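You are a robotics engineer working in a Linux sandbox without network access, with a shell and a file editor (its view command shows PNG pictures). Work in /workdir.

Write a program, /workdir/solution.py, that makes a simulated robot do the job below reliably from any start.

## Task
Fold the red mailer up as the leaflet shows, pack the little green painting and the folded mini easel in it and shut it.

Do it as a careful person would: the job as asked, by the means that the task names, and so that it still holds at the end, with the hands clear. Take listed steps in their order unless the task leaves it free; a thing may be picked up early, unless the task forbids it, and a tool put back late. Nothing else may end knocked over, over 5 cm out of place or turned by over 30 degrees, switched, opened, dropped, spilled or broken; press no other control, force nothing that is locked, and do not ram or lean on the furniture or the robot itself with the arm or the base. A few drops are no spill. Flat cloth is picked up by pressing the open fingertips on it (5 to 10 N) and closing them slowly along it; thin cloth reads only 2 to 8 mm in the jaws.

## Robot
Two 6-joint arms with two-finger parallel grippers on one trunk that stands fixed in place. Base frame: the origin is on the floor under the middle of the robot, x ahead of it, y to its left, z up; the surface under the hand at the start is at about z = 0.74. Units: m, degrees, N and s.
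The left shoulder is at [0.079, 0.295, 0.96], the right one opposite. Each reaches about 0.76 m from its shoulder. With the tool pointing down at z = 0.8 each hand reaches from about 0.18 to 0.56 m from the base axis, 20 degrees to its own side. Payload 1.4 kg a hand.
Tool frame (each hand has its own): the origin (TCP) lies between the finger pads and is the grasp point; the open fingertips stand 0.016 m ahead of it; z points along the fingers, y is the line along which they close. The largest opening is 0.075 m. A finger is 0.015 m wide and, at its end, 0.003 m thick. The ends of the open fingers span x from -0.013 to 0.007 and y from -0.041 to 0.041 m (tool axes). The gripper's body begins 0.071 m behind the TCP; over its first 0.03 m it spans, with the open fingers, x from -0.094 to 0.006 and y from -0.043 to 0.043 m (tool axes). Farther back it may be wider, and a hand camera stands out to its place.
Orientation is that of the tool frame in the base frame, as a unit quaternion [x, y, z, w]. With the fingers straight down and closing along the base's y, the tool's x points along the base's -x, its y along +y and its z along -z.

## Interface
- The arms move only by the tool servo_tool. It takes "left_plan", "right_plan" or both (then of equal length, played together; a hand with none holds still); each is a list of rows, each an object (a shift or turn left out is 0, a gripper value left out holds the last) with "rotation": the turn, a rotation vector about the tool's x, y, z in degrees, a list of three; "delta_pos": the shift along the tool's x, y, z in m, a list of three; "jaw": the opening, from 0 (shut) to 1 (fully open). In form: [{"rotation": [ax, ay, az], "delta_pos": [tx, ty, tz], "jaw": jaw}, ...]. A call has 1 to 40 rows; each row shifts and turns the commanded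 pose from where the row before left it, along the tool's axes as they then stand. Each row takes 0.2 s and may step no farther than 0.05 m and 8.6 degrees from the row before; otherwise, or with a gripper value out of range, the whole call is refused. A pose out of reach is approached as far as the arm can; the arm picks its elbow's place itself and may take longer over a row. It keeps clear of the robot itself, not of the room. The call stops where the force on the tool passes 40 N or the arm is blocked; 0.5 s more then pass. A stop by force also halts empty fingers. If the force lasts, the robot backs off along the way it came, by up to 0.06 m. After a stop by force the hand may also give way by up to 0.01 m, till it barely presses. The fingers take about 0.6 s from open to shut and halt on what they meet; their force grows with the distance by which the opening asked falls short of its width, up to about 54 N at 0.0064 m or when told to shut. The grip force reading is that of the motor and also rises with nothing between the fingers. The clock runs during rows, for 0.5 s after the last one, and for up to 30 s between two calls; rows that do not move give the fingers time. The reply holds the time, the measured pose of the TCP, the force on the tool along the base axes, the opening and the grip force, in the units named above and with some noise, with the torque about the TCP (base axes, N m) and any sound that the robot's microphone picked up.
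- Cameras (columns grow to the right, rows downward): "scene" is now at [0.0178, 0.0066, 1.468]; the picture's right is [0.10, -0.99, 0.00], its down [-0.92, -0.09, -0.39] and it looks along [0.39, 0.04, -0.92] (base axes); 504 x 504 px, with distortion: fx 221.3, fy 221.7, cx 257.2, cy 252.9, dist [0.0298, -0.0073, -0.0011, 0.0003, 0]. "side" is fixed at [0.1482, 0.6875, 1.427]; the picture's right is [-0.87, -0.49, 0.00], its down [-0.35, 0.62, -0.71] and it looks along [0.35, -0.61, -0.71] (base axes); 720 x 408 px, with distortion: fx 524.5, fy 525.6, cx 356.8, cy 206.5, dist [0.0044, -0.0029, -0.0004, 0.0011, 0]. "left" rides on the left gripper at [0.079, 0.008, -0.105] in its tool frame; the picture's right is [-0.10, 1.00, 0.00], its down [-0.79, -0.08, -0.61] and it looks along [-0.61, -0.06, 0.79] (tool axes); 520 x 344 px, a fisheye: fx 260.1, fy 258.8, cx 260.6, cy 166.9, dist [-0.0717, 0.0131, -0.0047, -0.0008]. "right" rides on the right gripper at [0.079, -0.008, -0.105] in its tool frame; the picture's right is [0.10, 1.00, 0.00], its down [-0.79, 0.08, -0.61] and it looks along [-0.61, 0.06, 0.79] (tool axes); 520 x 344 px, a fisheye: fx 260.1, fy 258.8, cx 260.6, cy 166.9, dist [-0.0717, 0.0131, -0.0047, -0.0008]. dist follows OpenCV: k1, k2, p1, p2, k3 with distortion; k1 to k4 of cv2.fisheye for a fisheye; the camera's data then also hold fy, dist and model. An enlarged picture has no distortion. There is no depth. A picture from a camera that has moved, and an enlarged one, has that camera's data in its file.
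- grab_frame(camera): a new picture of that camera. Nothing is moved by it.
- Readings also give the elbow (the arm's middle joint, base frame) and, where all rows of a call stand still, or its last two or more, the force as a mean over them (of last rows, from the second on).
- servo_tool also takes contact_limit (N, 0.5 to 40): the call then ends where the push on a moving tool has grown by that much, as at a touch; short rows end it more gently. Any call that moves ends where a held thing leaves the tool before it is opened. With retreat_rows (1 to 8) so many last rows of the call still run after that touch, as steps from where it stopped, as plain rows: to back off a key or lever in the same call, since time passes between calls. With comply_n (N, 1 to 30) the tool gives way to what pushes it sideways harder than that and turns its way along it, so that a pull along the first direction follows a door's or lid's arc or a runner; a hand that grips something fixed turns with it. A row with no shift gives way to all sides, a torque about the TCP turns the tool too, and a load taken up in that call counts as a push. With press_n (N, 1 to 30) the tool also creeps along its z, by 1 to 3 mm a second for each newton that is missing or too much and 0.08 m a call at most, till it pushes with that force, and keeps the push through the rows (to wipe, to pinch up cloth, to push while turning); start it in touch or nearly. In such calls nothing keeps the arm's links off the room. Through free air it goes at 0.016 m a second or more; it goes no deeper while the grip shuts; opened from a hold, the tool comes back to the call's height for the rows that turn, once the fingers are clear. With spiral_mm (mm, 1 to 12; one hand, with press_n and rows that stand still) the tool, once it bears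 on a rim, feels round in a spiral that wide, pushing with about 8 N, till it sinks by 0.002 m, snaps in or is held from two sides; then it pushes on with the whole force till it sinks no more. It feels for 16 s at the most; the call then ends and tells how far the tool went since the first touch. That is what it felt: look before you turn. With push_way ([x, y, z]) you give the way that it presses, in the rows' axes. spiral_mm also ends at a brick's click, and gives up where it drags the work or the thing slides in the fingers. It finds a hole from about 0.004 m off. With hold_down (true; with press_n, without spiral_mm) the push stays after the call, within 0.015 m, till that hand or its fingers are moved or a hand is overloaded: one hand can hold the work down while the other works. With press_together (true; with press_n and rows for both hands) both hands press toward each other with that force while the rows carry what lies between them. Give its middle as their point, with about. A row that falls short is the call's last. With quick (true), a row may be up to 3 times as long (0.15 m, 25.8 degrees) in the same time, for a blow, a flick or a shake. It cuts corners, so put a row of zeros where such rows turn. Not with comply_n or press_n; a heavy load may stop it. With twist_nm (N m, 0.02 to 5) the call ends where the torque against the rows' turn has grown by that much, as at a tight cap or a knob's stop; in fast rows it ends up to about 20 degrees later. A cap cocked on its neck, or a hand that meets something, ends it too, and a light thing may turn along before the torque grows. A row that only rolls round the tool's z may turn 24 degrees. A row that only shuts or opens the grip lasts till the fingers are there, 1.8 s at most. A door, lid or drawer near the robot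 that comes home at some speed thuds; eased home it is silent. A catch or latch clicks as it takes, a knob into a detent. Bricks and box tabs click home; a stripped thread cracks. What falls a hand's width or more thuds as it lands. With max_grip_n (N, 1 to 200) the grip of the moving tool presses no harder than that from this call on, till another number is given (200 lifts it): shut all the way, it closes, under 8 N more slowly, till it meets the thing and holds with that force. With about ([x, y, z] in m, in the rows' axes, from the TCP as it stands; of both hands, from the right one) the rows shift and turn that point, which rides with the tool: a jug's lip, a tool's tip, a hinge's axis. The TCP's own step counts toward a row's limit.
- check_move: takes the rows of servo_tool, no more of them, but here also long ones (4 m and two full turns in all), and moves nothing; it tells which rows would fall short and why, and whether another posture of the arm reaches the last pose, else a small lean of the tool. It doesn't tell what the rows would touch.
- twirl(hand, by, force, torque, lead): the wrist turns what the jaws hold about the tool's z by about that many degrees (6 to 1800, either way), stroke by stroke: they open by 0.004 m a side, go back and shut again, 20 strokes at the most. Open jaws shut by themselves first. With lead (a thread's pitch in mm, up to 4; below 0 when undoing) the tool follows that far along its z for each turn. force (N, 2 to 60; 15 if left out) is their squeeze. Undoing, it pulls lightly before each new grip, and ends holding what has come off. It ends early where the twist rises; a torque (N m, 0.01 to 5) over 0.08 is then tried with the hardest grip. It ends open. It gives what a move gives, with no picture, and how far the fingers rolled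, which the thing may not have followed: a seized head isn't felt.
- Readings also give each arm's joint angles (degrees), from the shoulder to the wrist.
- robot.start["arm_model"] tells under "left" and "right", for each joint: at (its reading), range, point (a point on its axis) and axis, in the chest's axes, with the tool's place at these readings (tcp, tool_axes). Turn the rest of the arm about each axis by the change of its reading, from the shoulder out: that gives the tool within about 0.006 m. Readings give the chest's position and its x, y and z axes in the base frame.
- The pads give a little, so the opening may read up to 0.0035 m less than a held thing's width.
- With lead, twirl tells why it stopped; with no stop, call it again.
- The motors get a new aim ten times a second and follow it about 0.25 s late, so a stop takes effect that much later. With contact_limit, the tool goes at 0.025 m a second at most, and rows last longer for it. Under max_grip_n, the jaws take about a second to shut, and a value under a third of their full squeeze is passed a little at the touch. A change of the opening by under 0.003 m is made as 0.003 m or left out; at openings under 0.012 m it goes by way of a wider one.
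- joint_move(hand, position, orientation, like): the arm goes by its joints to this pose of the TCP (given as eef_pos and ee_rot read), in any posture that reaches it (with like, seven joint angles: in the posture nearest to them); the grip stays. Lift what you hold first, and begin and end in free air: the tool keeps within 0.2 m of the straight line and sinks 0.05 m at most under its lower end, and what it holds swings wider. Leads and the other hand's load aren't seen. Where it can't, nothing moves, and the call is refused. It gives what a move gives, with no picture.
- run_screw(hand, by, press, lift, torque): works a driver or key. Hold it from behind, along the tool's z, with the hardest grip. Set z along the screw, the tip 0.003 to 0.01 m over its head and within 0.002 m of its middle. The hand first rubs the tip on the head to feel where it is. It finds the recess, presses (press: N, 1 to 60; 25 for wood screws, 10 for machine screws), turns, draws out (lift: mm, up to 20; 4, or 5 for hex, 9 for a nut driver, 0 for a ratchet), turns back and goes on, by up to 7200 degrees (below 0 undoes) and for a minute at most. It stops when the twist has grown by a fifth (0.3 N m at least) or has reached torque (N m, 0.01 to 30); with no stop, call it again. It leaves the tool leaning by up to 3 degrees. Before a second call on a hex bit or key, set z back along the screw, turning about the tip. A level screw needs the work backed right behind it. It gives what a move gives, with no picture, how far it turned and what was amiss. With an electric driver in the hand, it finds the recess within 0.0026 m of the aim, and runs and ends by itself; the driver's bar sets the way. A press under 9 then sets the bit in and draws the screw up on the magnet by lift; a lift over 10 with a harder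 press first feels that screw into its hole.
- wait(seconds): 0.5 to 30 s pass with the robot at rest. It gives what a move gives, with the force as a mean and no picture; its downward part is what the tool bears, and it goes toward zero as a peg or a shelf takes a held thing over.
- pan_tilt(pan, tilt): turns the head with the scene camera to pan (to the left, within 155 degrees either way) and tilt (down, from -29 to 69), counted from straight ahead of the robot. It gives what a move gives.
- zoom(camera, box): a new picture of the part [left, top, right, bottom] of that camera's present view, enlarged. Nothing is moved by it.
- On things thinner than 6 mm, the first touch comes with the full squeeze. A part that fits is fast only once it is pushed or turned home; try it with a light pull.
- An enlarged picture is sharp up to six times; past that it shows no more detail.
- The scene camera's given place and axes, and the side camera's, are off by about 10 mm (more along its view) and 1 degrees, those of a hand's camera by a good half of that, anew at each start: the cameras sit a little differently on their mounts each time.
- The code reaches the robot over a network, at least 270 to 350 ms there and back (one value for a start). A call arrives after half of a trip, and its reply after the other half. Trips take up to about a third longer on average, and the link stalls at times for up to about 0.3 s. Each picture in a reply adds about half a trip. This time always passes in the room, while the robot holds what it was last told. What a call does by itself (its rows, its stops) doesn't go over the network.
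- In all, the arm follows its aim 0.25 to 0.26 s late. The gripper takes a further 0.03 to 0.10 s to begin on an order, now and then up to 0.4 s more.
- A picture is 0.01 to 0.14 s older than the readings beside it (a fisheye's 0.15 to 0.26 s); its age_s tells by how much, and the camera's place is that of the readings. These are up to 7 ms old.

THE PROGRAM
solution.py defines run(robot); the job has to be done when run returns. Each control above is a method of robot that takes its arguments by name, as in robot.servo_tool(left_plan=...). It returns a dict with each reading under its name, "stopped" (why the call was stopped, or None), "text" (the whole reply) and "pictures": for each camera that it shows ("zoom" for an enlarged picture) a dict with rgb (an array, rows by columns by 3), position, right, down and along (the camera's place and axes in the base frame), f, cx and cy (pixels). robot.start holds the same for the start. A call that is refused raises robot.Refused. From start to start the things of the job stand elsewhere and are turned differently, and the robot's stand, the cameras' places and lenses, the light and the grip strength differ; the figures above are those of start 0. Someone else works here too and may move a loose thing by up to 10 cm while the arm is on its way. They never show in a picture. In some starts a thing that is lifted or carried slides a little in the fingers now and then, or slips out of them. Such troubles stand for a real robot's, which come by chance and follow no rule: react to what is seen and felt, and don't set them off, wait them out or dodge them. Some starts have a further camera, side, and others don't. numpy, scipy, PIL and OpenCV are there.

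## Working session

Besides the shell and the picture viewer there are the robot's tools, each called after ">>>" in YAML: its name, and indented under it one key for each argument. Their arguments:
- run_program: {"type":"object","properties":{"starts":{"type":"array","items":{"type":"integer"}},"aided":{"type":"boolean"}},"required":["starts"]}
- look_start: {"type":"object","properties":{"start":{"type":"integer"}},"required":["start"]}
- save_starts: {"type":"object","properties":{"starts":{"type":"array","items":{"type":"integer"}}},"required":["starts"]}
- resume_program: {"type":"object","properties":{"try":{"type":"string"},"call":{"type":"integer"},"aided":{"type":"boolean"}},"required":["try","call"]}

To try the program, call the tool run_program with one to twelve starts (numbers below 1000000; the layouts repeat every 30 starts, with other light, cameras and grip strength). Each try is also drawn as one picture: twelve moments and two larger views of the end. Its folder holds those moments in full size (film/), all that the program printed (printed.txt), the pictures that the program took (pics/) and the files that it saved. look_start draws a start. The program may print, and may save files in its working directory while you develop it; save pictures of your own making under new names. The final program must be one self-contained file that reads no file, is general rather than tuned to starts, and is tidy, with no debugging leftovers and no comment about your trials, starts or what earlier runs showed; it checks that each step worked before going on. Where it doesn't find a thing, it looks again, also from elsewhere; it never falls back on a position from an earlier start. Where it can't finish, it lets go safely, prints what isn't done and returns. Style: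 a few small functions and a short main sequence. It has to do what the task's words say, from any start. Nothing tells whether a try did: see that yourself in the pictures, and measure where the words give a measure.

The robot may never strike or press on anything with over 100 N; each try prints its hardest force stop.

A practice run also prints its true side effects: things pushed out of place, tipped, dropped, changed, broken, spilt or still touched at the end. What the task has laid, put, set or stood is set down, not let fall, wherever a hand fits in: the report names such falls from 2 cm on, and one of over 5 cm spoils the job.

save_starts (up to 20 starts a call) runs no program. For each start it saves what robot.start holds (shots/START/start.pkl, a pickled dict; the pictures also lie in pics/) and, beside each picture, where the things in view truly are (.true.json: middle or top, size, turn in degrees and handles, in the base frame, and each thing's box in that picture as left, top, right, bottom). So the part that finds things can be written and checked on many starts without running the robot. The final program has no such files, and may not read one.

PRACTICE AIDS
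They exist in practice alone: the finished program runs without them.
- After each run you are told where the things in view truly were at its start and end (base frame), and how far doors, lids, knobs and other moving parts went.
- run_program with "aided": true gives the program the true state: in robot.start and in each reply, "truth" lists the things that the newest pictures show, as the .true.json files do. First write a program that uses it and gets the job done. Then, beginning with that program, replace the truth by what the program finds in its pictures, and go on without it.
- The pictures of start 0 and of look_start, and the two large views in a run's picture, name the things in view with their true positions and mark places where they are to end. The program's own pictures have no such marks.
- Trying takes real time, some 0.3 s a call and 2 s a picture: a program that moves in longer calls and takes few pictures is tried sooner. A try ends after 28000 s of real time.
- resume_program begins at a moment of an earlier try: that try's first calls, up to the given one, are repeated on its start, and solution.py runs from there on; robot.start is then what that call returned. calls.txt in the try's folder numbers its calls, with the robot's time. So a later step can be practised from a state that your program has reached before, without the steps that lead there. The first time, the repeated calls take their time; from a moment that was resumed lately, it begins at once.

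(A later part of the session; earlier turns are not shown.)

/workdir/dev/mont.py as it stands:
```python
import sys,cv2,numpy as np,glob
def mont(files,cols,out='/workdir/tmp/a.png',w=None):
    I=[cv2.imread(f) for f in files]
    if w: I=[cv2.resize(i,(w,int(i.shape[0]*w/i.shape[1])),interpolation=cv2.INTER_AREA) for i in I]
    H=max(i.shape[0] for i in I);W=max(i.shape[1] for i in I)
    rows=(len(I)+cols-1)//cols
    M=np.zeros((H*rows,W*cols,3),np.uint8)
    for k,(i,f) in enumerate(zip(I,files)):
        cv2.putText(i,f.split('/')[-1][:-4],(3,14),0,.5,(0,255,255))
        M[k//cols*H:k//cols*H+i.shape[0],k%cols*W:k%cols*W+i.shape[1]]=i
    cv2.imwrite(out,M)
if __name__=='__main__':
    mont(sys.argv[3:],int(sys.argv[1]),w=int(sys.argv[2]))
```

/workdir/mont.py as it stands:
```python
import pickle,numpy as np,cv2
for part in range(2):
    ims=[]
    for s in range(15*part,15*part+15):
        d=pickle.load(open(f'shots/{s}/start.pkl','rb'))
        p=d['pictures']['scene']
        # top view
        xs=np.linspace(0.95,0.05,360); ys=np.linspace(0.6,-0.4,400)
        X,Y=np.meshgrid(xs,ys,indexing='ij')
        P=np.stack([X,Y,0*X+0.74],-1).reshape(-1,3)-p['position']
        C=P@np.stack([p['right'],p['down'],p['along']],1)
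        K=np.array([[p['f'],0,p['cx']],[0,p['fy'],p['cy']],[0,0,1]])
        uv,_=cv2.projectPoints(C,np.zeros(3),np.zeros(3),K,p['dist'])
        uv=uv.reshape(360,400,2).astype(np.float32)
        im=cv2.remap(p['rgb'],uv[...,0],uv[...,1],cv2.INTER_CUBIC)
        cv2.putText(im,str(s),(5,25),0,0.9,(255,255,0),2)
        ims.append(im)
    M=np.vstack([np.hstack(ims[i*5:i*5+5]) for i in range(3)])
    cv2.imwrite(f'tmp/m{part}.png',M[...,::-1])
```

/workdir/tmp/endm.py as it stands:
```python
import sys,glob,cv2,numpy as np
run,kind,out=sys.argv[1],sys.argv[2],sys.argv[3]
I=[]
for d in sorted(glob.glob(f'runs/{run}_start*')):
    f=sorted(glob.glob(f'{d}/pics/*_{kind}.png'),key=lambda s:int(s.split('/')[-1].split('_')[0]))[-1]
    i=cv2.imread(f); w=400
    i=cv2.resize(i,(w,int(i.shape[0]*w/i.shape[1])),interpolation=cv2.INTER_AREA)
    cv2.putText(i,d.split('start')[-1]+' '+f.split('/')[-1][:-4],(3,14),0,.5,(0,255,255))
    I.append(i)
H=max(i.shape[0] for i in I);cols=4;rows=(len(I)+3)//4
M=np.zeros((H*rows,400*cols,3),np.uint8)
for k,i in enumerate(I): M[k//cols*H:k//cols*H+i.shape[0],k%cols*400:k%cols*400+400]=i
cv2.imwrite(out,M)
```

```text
truly, at the start (base frame, m): red mailer middle [0.417, 0.146, 0.741], turned -119.0 degrees; little green painting middle [0.474, -0.16, 0.748], turned -94.0 degrees; red mailer inside top [0.421, 0.144, 0.743], turned -119.0 degrees; folded mini easel middle [0.636, -0.119, 0.749], turned -175.0 degrees; red mailer front wall middle [0.342, 0.187, 0.741], turned to 0.0 degrees (shut 90.0, open 0.0); red mailer right front ear middle [0.29, 0.091, 0.741], turned to -0.0 degrees (shut 90.0, open 0.0); red mailer right outer wall middle [0.36, 0.042, 0.741], turned to -0.0 degrees (shut 90.0, open 0.0); red mailer left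 front ear middle [0.397, 0.283, 0.741], turned to -0.0 degrees (shut 90.0, open 0.0); red mailer back wall middle [0.493, 0.104, 0.741], turned to -0.0 degrees (shut 90.0, open 0.0); red mailer left outer wall middle [0.475, 0.249, 0.741], turned to -0.0 degrees (shut 90.0, open 0.0); red mailer right wall top middle [0.344, 0.014, 0.741], turned to 0.0 degrees (shut 90.0, open 0.0); red mailer right back ear middle [0.438, 0.009, 0.741], turned to 0.0 degrees (shut 90.0, open 0.0); red mailer left wall top middle [0.491, 0.278, 0.741], turned to 0.0 degrees (shut 90.0, open 0.0); red mailer right inner wall middle [0.329, -0.015, 0.741], turned to 0.0 degrees (shut 90.0, open 0.0); red mailer left back ear middle [0.545, 0.201, 0.741], turned to 0.0 degrees (shut 90.0, open 0.0); red mailer left inner wall middle [0.506, 0.306, 0.741], turned to 0.0 degrees (shut 90.0, open 0.0)
truly, at the end (base frame, m): red mailer middle [0.387, 0.014, 0.741], turned -92.0 degrees; little green painting middle [0.385, -0.013, 0.751], turned -92.0 degrees; red mailer inside top [0.391, 0.014, 0.743], turned -92.0 degrees; folded mini easel middle [0.388, 0.044, 0.752], turned 87.0 degrees; catch beaker middle [0.335, 0.415, 0.775], turned -90.0 degrees; thumb nut middle [0.431, 0.415, 0.757], turned -90.0 degrees; drain hopper middle [0.335, 0.64, 0.765], turned -90.0 degrees; thumb nut middle [0.483, 0.415, 0.757], turned -90.0 degrees; spacer tube middle [0.529, 0.415, 0.787], turned -90.0 degrees; peg board middle [0.505, 0.415, 0.753], turned -90.0 degrees; spacer tube middle [0.579, 0.415, 0.787], turned -90.0 degrees; red mailer left wall top middle [0.39, 0.099, 0.801], turned to 89.6 degrees (shut 90.0, open 0.0); red mailer left front ear middle [0.358, 0.1, 0.77], turned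 to 89.5 degrees (shut 90.0, open 0.0); red mailer left outer wall middle [0.39, 0.103, 0.771], turned to 89.5 degrees (shut 90.0, open 0.0); red mailer right wall top middle [0.384, -0.071, 0.801], turned to 88.9 degrees (shut 90.0, open 0.0); red mailer left inner wall middle [0.39, 0.096, 0.772], turned to 89.7 degrees (shut 90.0, open 0.0)
truly, parts that move: red mailer front wall turns from 90 (shut) to 0 (open) degrees: 0 at the start, 0 to 157.8 on the way, 89.3 at the end; red mailer right front ear turns from 90 (shut) to 0 (open) degrees: -0 at the start, -68.3 to 172 on the way, 89.5 at the end; red mailer right outer wall turns from 90 (shut) to 0 (open) degrees: -0 at the start, -0.1 to 90.5 on the way, 89.5 at the end; red mailer left front ear turns from 90 (shut) to 0 (open) degrees: -0 at the start, -68.3 to 172 on the way, 89.5 at the end; red mailer back wall turns from 90 (shut) to 0 (open) degrees: -0 at the start, -0 to 92.4 on the way, 90.9 at the end; red mailer left outer wall turns from 90 (shut) to 0 (open) degrees: -0 at the start, -0 to 90.4 on the way, 89.5 at the end; red mailer right wall top turns from 90 (shut) to 0 (open) degrees: 0 at the start, -0.1 to 97.1 on the way, 88.9 at the end; red mailer right back ear turns from 90 (shut) to 0 (open) degrees: 0 at the start, 0 to 172 on the way, 89.5 at the end

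start 236: the program ran to its end; ended at 1342 s after 620 calls; force stops 0; side effects: none; picture: runs/114_start236/film.png
truly, at the start (base frame, m): red mailer middle [0.479, -0.042, 0.741], turned 28.0 degrees; little green painting middle [0.405, -0.289, 0.748], turned -106.0 degrees; red mailer inside top [0.477, -0.038, 0.743], turned 28.0 degrees; folded mini easel middle [0.592, -0.23, 0.749], turned 96.0 degrees; red mailer left lid wing middle [0.311, 0.062, 0.741], turned to 0.0 degrees (shut 90.0, open 0.0); red mailer left back ear middle [0.342, -0.02, 0.741], turned to 0.0 degrees (shut 90.0, open 0.0); red mailer lid middle [0.398, 0.108, 0.741], turned to -0.0 degrees (shut 90.0, open 0.0); red mailer tuck flap middle [0.359, 0.179, 0.741], turned to -0.0 degrees (shut 90.0, open 0.0); red mailer back wall middle [0.438, 0.034, 0.741], turned to -0.0 degrees (shut 90.0, open 0.0); red mailer left wall top middle [0.346, -0.114, 0.741], turned to 0.0 degrees (shut 90.0, open 0.0); red mailer left outer wall middle [0.375, -0.098, 0.741], turned to -0.0 degrees (shut 90.0, open 0.0); red mailer left inner wall middle [0.318, -0.129, 0.741], turned to 0.0 degrees (shut 90.0, open 0.0); red mailer right lid wing middle [0.484, 0.156, 0.741], turned to 0.0 degrees (shut 90.0, open 0.0); catch beaker middle [0.335, 0.315, 0.775], turned -90.0 degrees; red mailer left front ear middle [0.423, -0.168, 0.741], turned to -0.0 degrees (shut 90.0, open 0.0); red mailer right back ear middle [0.535, 0.085, 0.741], turned to 0.0 degrees (shut 90.0, open 0.0)
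truly, at the end (base frame, m): red mailer middle [0.415, 0.011, 0.741], turned -91.0 degrees; little green painting middle [0.417, -0.015, 0.751], turned -92.0 degrees; red mailer inside top [0.419, 0.011, 0.743], turned -91.0 degrees; folded mini easel middle [0.421, 0.039, 0.752], turned 91.0 degrees; catch beaker middle [0.335, 0.315, 0.775], turned -90.0 degrees; drain hopper middle [0.335, 0.54, 0.765], turned -90.0 degrees; thumb nut middle [0.431, 0.315, 0.757], turned -90.0 degrees; thumb nut middle [0.483, 0.315, 0.757], turned -90.0 degrees; spacer tube middle [0.529, 0.315, 0.787], turned -90.0 degrees; peg board middle [0.505, 0.315, 0.753], turned -90.0 degrees; spacer tube middle [0.579, 0.315, 0.787], turned -90.0 degrees; red mailer left wall top middle [0.416, 0.096, 0.801], turned to 89.9 degrees (shut 90.0, open 0.0); red mailer left front ear middle [0.384, 0.097, 0.77], turned to 89.5 degrees (shut 90.0, open 0.0); red mailer left outer wall middle [0.416, 0.1, 0.771], turned to 89.5 degrees (shut 90.0, open 0.0); used green cup middle [0.335, 0.775, 0.78], turned -90.0 degrees; red mailer left inner wall middle [0.416, 0.093, 0.772], turned to 89.4 degrees (shut 90.0, open 0.0)
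truly, parts that move: red mailer left lid wing turns from 90 (shut) to 0 (open) degrees: 0 at the start, -1.5 to 172 on the way, 103.1 at the end; red mailer left back ear turns from 90 (shut) to 0 (open) degrees: 0 at the start, 0 to 172 on the way, 89.5 at the end; red mailer lid turns from 90 (shut) to 0 (open) degrees: -0 at the start, -2.4 to 91.5 on the way, 91.5 at the end; red mailer tuck flap turns from 90 (shut) to 0 (open) degrees: -0 at the start, -0 to 115.7 on the way, 88 at the end; red mailer back wall turns from 90 (shut) to 0 (open) degrees: -0 at the start, -0.1 to 92.4 on the way, 90.9 at the end; red mailer left wall top turns from 90 (shut) to 0 (open) degrees: 0 at the start, -0.6 to 99.1 on the way, 89.9 at the end; red mailer left outer wall turns from 90 (shut) to 0 (open) degrees: -0 at the start, -0 to 90.5 on the way, 89.5 at the end; red mailer left inner wall turns from 90 (shut) to 0 (open) degrees: 0 at the start, 0 to 106.8 on the way, 89.4 at the end
Trying again: the easel is not in the hand.

start 239: the program ran to its end; ended at 1123 s after 508 calls; force stops 0; side effects: none; picture: runs/114_start239/film.png
truly, at the start (base frame, m): red mailer middle [0.443, -0.004, 0.741], turned -86.0 degrees; little green painting middle [0.659, -0.191, 0.748], turned 83.0 degrees; red mailer inside top [0.447, -0.003, 0.743], turned -86.0 degrees; folded mini easel middle [0.664, -0.301, 0.749], turned -21.0 degrees; catch beaker middle [0.435, 0.365, 0.775], turned -90.0 degrees; drain hopper middle [0.435, 0.59, 0.765], turned -90.0 degrees; thumb nut middle [0.531, 0.365, 0.757], turned -90.0 degrees; thumb nut middle [0.583, 0.365, 0.757], turned -90.0 degrees; spacer tube middle [0.629, 0.365, 0.787], turned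 -90.0 degrees; peg board middle [0.605, 0.365, 0.753], turned -90.0 degrees; red mailer left inner wall middle [0.431, 0.179, 0.741], turned to 0.0 degrees (shut 90.0, open 0.0); spacer tube middle [0.679, 0.365, 0.787], turned -90.0 degrees; red mailer left wall top middle [0.433, 0.147, 0.741], turned to 0.0 degrees (shut 90.0, open 0.0); used green cup middle [0.435, 0.825, 0.78], turned -90.0 degrees; red mailer left outer wall middle [0.435, 0.114, 0.741], turned to -0.0 degrees (shut 90.0, open 0.0); red mailer left front ear middle [0.351, 0.1, 0.741], turned to -0.0 degrees (shut 90.0, open 0.0)
truly, at the end (base frame, m): red mailer middle [0.436, -0.002, 0.741], turned -90.0 degrees; little green painting middle [0.437, -0.028, 0.751], turned 89.0 degrees; red mailer inside top [0.44, -0.002, 0.743], turned -90.0 degrees; folded mini easel middle [0.444, 0.032, 0.752], turned -88.0 degrees; catch beaker middle [0.435, 0.365, 0.775], turned -90.0 degrees; drain hopper middle [0.435, 0.59, 0.765], turned -90.0 degrees; thumb nut middle [0.531, 0.365, 0.757], turned -90.0 degrees; thumb nut middle [0.583, 0.365, 0.757], turned -90.0 degrees; spacer tube middle [0.629, 0.365, 0.787], turned -90.0 degrees; peg board middle [0.605, 0.365, 0.753], turned -90.0 degrees; red mailer left wall top middle [0.435, 0.083, 0.8], turned to 92.4 degrees (shut 90.0, open 0.0); red mailer left front ear middle [0.403, 0.083, 0.77], turned to 89.5 degrees (shut 90.0, open 0.0); red mailer right wall top middle [0.437, -0.087, 0.8], turned to 91.2 degrees (shut 90.0, open 0.0); red mailer right front ear middle [0.405, -0.087, 0.77], turned to 89.5 degrees (shut 90.0, open 0.0); red mailer left outer wall middle [0.435, 0.087, 0.771], turned to 89.5 degrees (shut 90.0, open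 0.0); red mailer right outer wall middle [0.437, -0.09, 0.771], turned to 89.5 degrees (shut 90.0, open 0.0)
truly, parts that move: red mailer left inner wall turns from 90 (shut) to 0 (open) degrees: 0 at the start, 0 to 104.1 on the way, 86.9 at the end; red mailer left wall top turns from 90 (shut) to 0 (open) degrees: 0 at the start, 0 to 99 on the way, 92.4 at the end; red mailer left outer wall turns from 90 (shut) to 0 (open) degrees: -0 at the start, -0 to 90.4 on the way, 89.5 at the end; red mailer left front ear turns from 90 (shut) to 0 (open) degrees: -0 at the start, -66.1 to 172 on the way, 89.5 at the end; red mailer right inner wall turns from 90 (shut) to 0 (open) degrees: 0 at the start, 0 to 103.9 on the way, 88.1 at the end; red mailer right front ear turns from 90 (shut) to 0 (open) degrees: -0 at the start, -66.1 to 172 on the way, 89.5 at the end; red mailer right wall top turns from 90 (shut) to 0 (open) degrees: 0 at the start, -0.3 to 96.3 on the way, 91.2 at the end; red mailer right outer wall turns from 90 (shut) to 0 (open) degrees: -0 at the start, -0.1 to 90.5 on the way, 89.5 at the end
```

```bash
cd /workdir; python3 tmp/endm.py 114 zoom tmp/end_zoom.png; python3 tmp/endm.py 114 right tmp/end_right.png; cat runs/114_start216/printed.txt; ls runs/114_start216/pics | grep png | sort -n | tail -30; cat src/n_main*
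```

```text
Trying again: the lid does not stay shut.
Trying again: the lid does not open again.
491_zoom.png
493_zoom.png
504_zoom.png
510_zoom.png
511_zoom.png
517_zoom.png
518_zoom.png
519_zoom.png
523_zoom.png
524_zoom.png
525_zoom.png
548_zoom.png
551_right.png
557_zoom.png
559_zoom.png
562_right.png
576_zoom.png
578_zoom.png
580_zoom.png
584_right.png
598_zoom.png
609_zoom.png
616_zoom.png
617_zoom.png
618_zoom.png
622_zoom.png
623_zoom.png
624_zoom.png
647_zoom.png
650_right.png


# ---------------------------------------------------------------- the job

def let_go(rig):
    """Set down or release whatever the hands hold, and take them away."""
    for arm in sorted(rig.arms, key=lambda arm: -arm.goal.push[2]):
        g = arm.goal
        if g.gap == 0 and arm.gap > 20:
            set_down(rig, arm, g.raised(TABLE + 4 - g.at[2]))
        elif g.at[2] < TABLE + 100 or np.linalg.norm(g.push):
            rig.play({arm: [arm.nearest(g.raised(3), arm.aimed)]}, 7)
            rig.grip(arm, max(g.gap, 24))
            g = arm.goal.backed(70)
            rig.play({arm: [arm.nearest(g.raised(lift), arm.aimed) for lift in (6, 60)]}, 15)
    park(rig, *rig.arms)


def sprung_back(angles):
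    """About where the creases that have been folded come to rest when they are let go."""
    rests = {"lid": 50, "flap": 55, "left wing": 103, "right wing": 103}
    if angles["right outer"] < 80:
        rests["back"] = 38
    return {name: min(angles[name], rest) for name, rest in rests.items() if angles[name] > 8}


def attempt(rig, step, *args, tries=5):
    """Do a step, which raises Failed unless it has worked; if so, let go, look again and retry."""
    for _ in range(tries - 1):
        try:
            return step(rig, *args)
        except Failed as complaint:
            print(f"Trying again: {complaint}.")
        let_go(rig)
        look(rig, sprung_back(rig.angles))
    return step(rig, *args)


def make_room(rig):
    find_blank(rig)
    attempt(rig, calibrate_arms)
    survey_table(rig)
    attempt(rig, put_aside, PAINTING, -480)
    attempt(rig, put_aside, EASEL, -390)
    survey_table(rig)
    attempt(rig, drag_blank, work_place(rig, ASIDE))
    attempt(rig, calibrate_arms)


def fold_tray(rig):
    attempt(rig, stand_front)
    for step, arm in product((fold_front_ear, fold_back_ear, curl_side), rig.arms):
        attempt(rig, step, arm)
    attempt(rig, fold_first_side)
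    attempt(rig, fold_second_side)


def pack_goods(rig):
    for item in (EASEL, PAINTING):
        attempt(rig, pack, item)


def shut_mailer(rig):
    attempt(rig, shut_lid)


def run(robot):
    rig = Rig(robot)
    undone = ["folding the mailer", "packing the painting and the easel", "shutting the lid"]
    try:
        make_room(rig)
        for stage in (fold_tray, pack_goods, shut_mailer):
            stage(rig)
            undone.pop(0)
    except Failed as complaint:
        print(f"Not done: {', '.join(undone)}, because {complaint}.")
    try:
        let_go(rig)
    except Failed as complaint:
        print(f"The hands could not be taken away, because {complaint}.")
```

View /workdir/tmp/end_zoom.png

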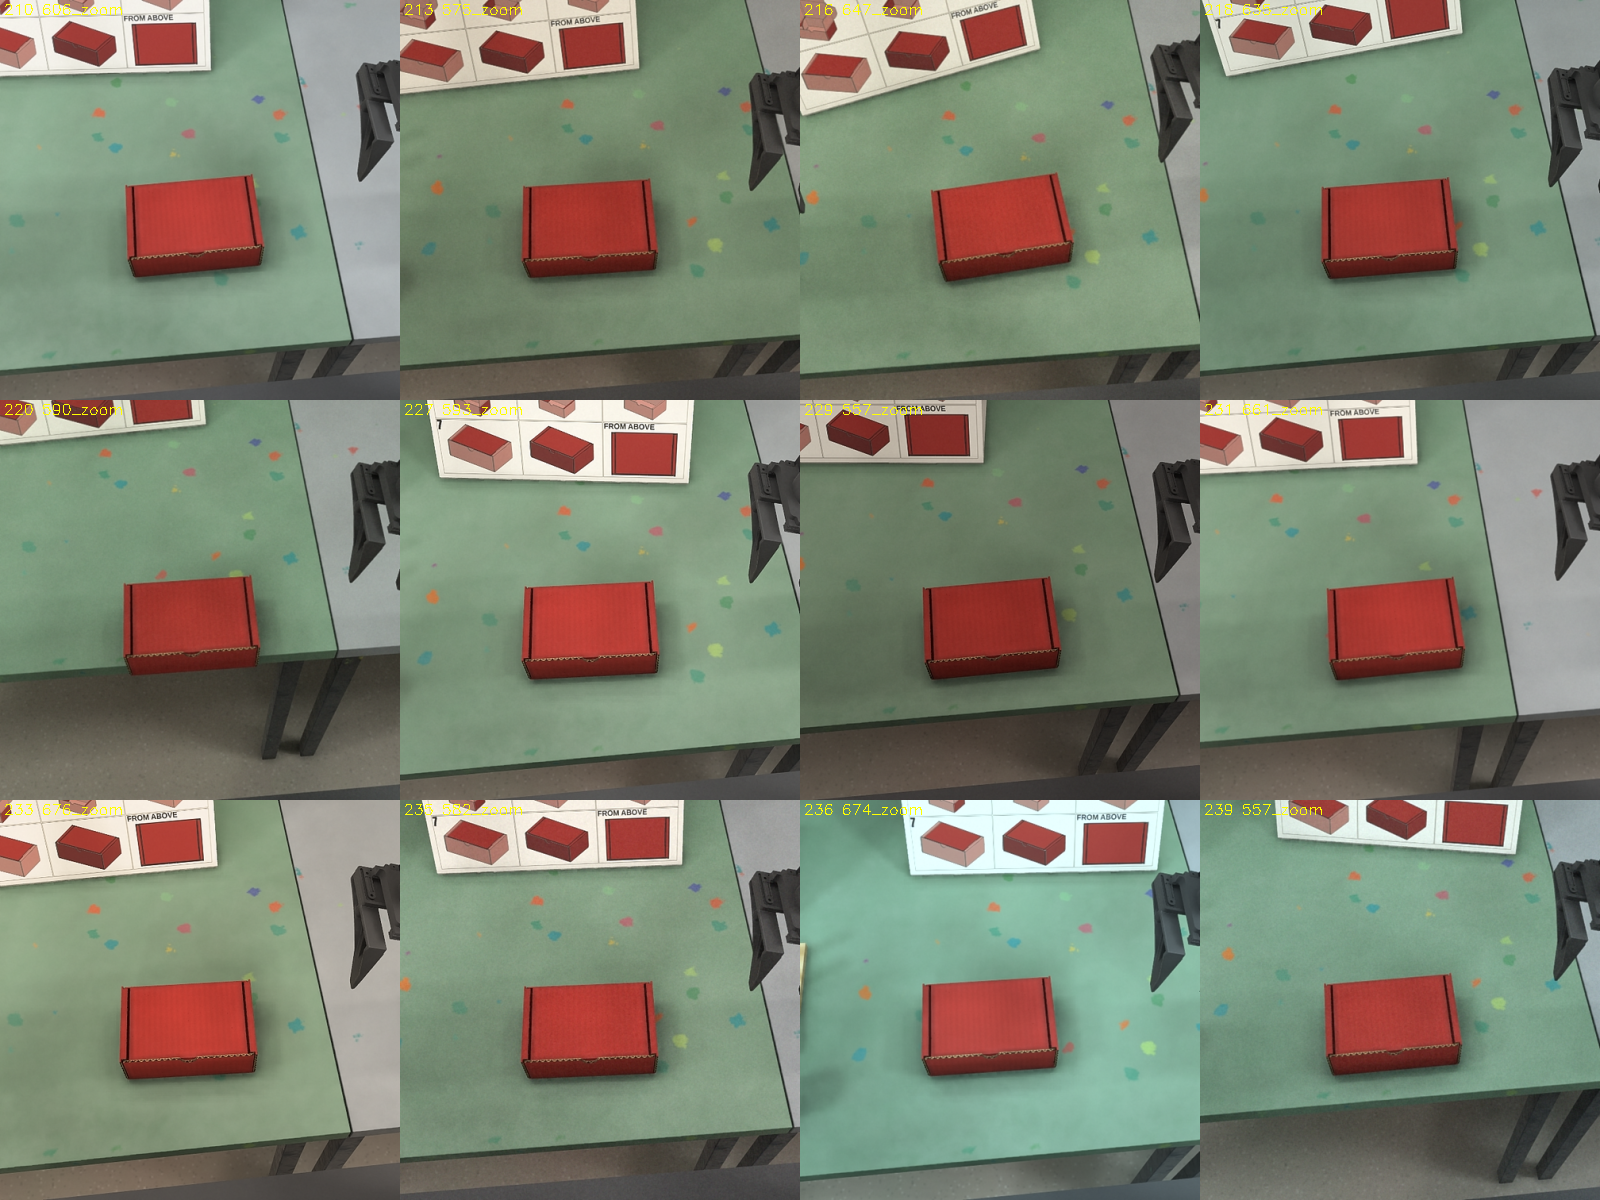

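View /workdir/tmp/end_right.png

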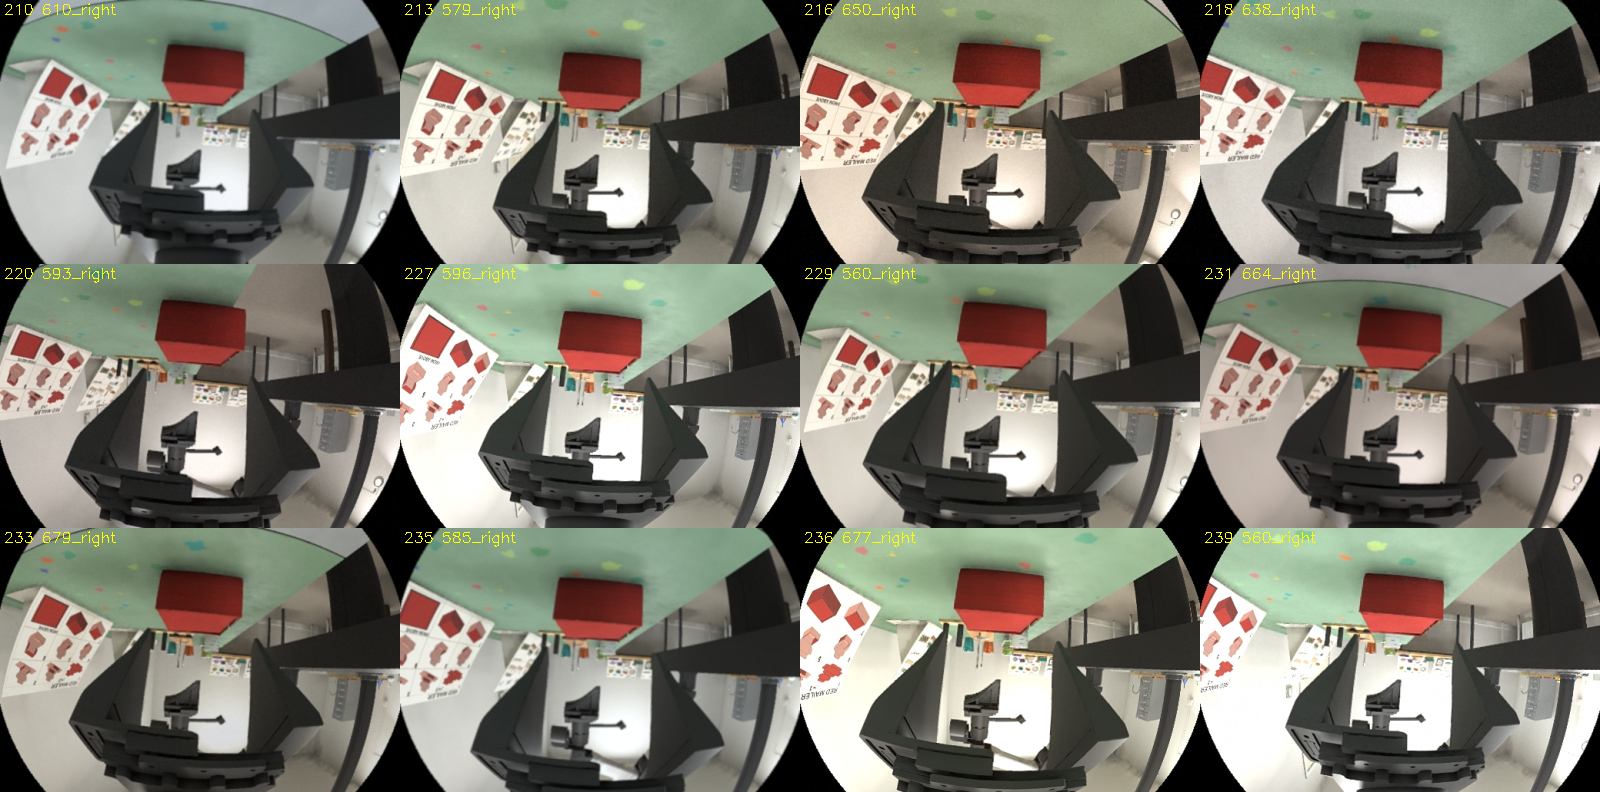

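```bash
cd /workdir && d=runs/114_start216/pics; python3 dev/mont.py 4 400 $d/519_zoom.png $d/525_zoom.png $d/548_zoom.png $d/551_right.png $d/559_zoom.png $d/576_zoom.png $d/580_zoom.png $d/598_zoom.png $d/609_zoom.png $d/618_zoom.png $d/624_zoom.png $d/647_zoom.png; cp tmp/a.png tmp/s216.png; ls runs/114_start231/pics | grep png | sort -n | awk -F_ '$1>470' | tr '\n' ' '; grep -n -i "thud\|stopped\|leaves\|left the" runs/114_start231/calls.txt | cut -c1-220 | head; sed -n 1,3p runs/114_start231/calls.txt | cut -c1-300
```

```text
475_zoom.png 478_zoom.png 480_right.png 494_zoom.png 497_zoom.png 499_right.png 509_zoom.png 521_zoom.png 523_zoom.png 526_zoom.png 529_zoom.png 531_right.png 552_zoom.png 554_zoom.png 558_zoom.png 560_right.png 570_zoom.png 582_zoom.png 584_zoom.png 586_zoom.png 592_zoom.png 593_zoom.png 594_zoom.png 600_zoom.png 610_zoom.png 617_zoom.png 618_zoom.png 624_zoom.png 628_zoom.png 629_zoom.png 630_zoom.png 661_zoom.png 664_right.png 1 2.3 s servo_tool
2 3.4 s joint_move
3 4.5 s joint_move
```

View /workdir/tmp/s216.png

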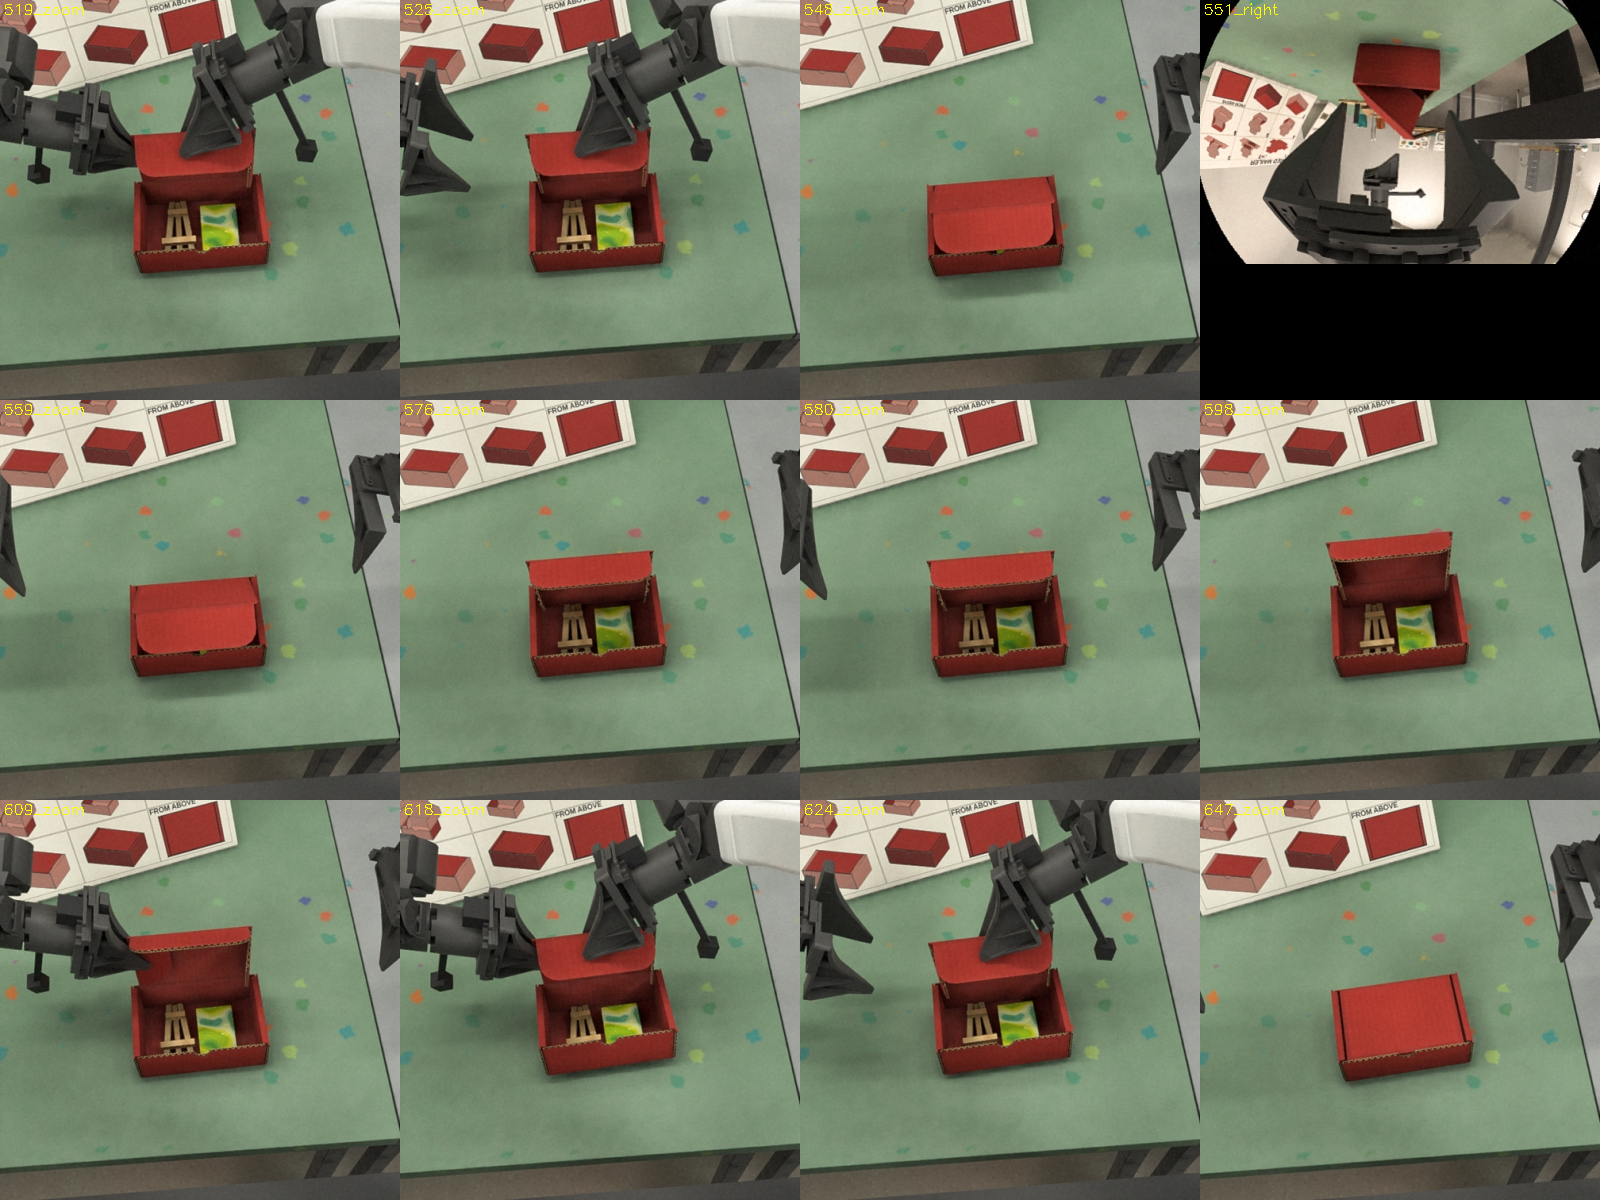

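```bash
cd /workdir && d=runs/114_start231/pics; python3 dev/mont.py 4 400 $d/475_zoom.png $d/494_zoom.png $d/497_zoom.png $d/499_right.png $d/509_zoom.png $d/521_zoom.png $d/526_zoom.png $d/531_right.png $d/552_zoom.png $d/570_zoom.png $d/582_zoom.png $d/661_zoom.png; cp tmp/a.png tmp/s231.png; cmp solution.py runs/114_start231/solution.py && echo same; grep -n "open(\|imwrite\|pickle\|truth\|np.load\|np.save" solution.py; grep -n -i "#.*\(trial\|start [0-9]\|run [0-9]\|earlier run\|debug\)" solution.py; python3 -m pyflakes solution.py 2>&1 | head; grep -n "print(" solution.py
```

```text
same
python3.13: No module named pyflakes
1671:            print(f"Trying again: {complaint}.")
1714:        print(f"Not done: {', '.join(undone)}, because {complaint}.")
1718:        print(f"The hands could not be taken away, because {complaint}.")
```

View /workdir/tmp/s231.png

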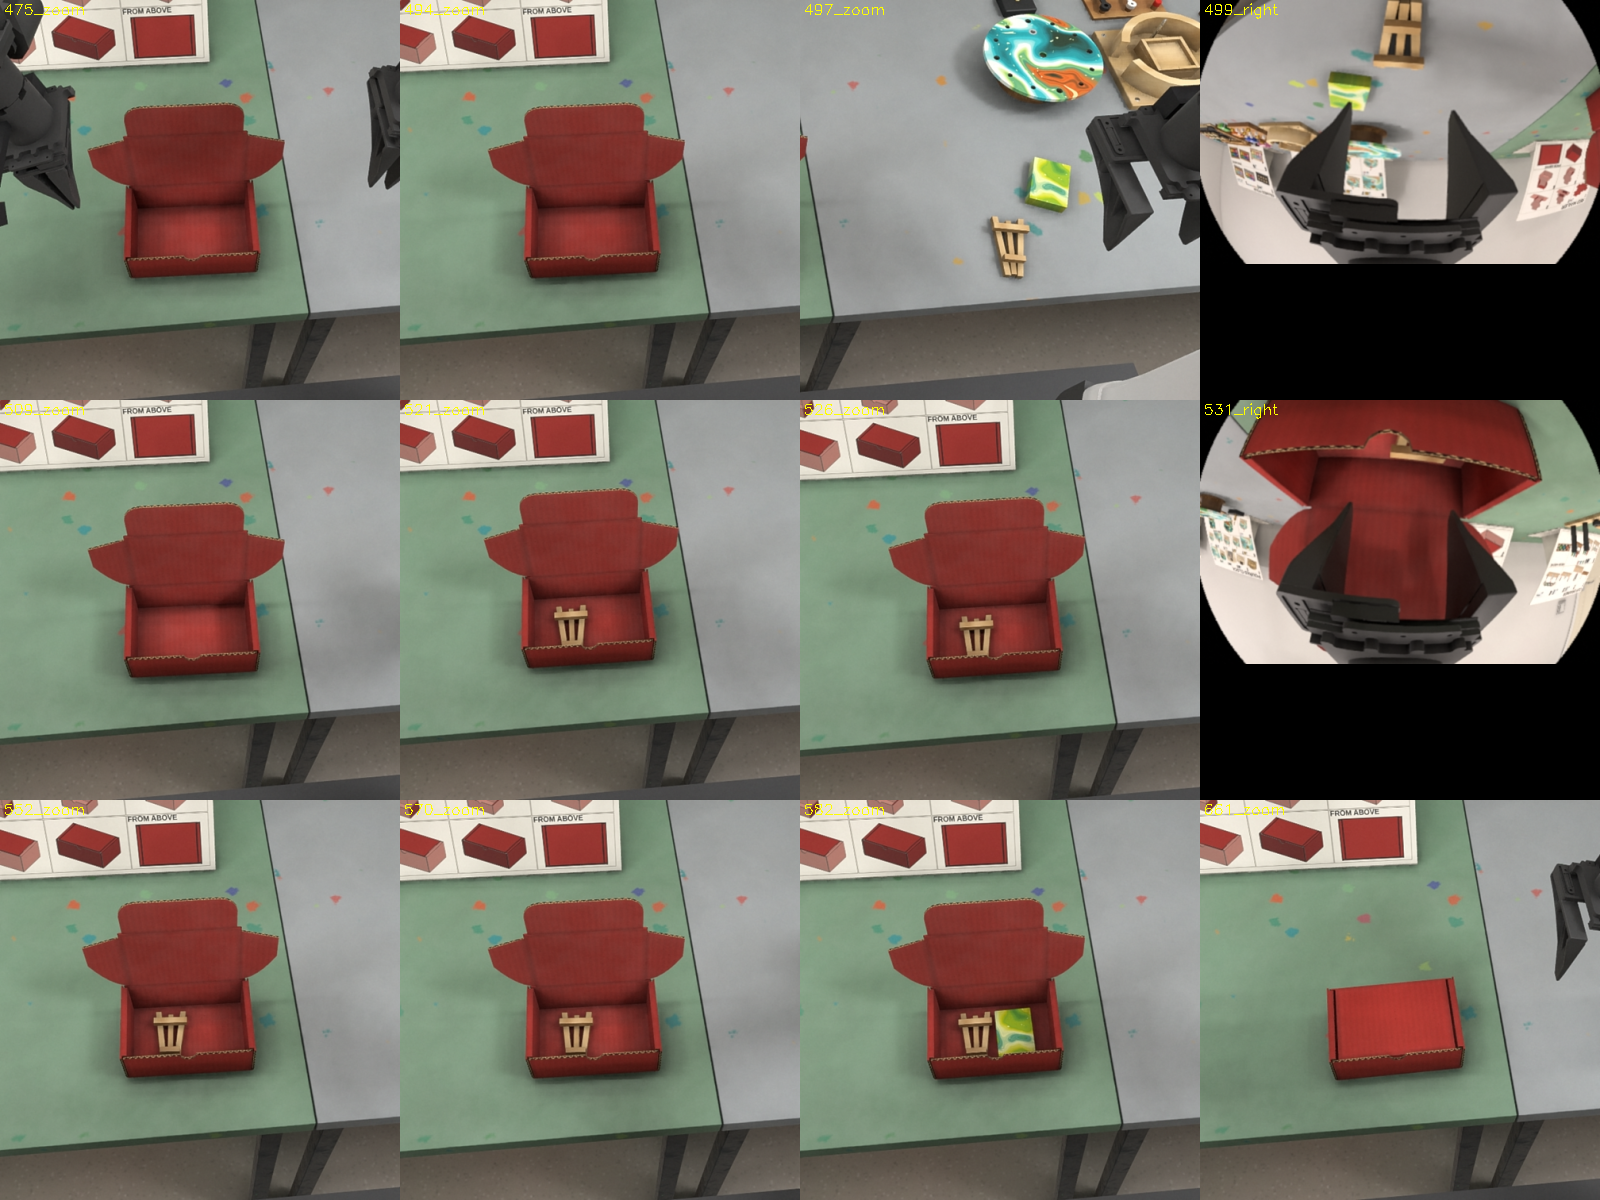

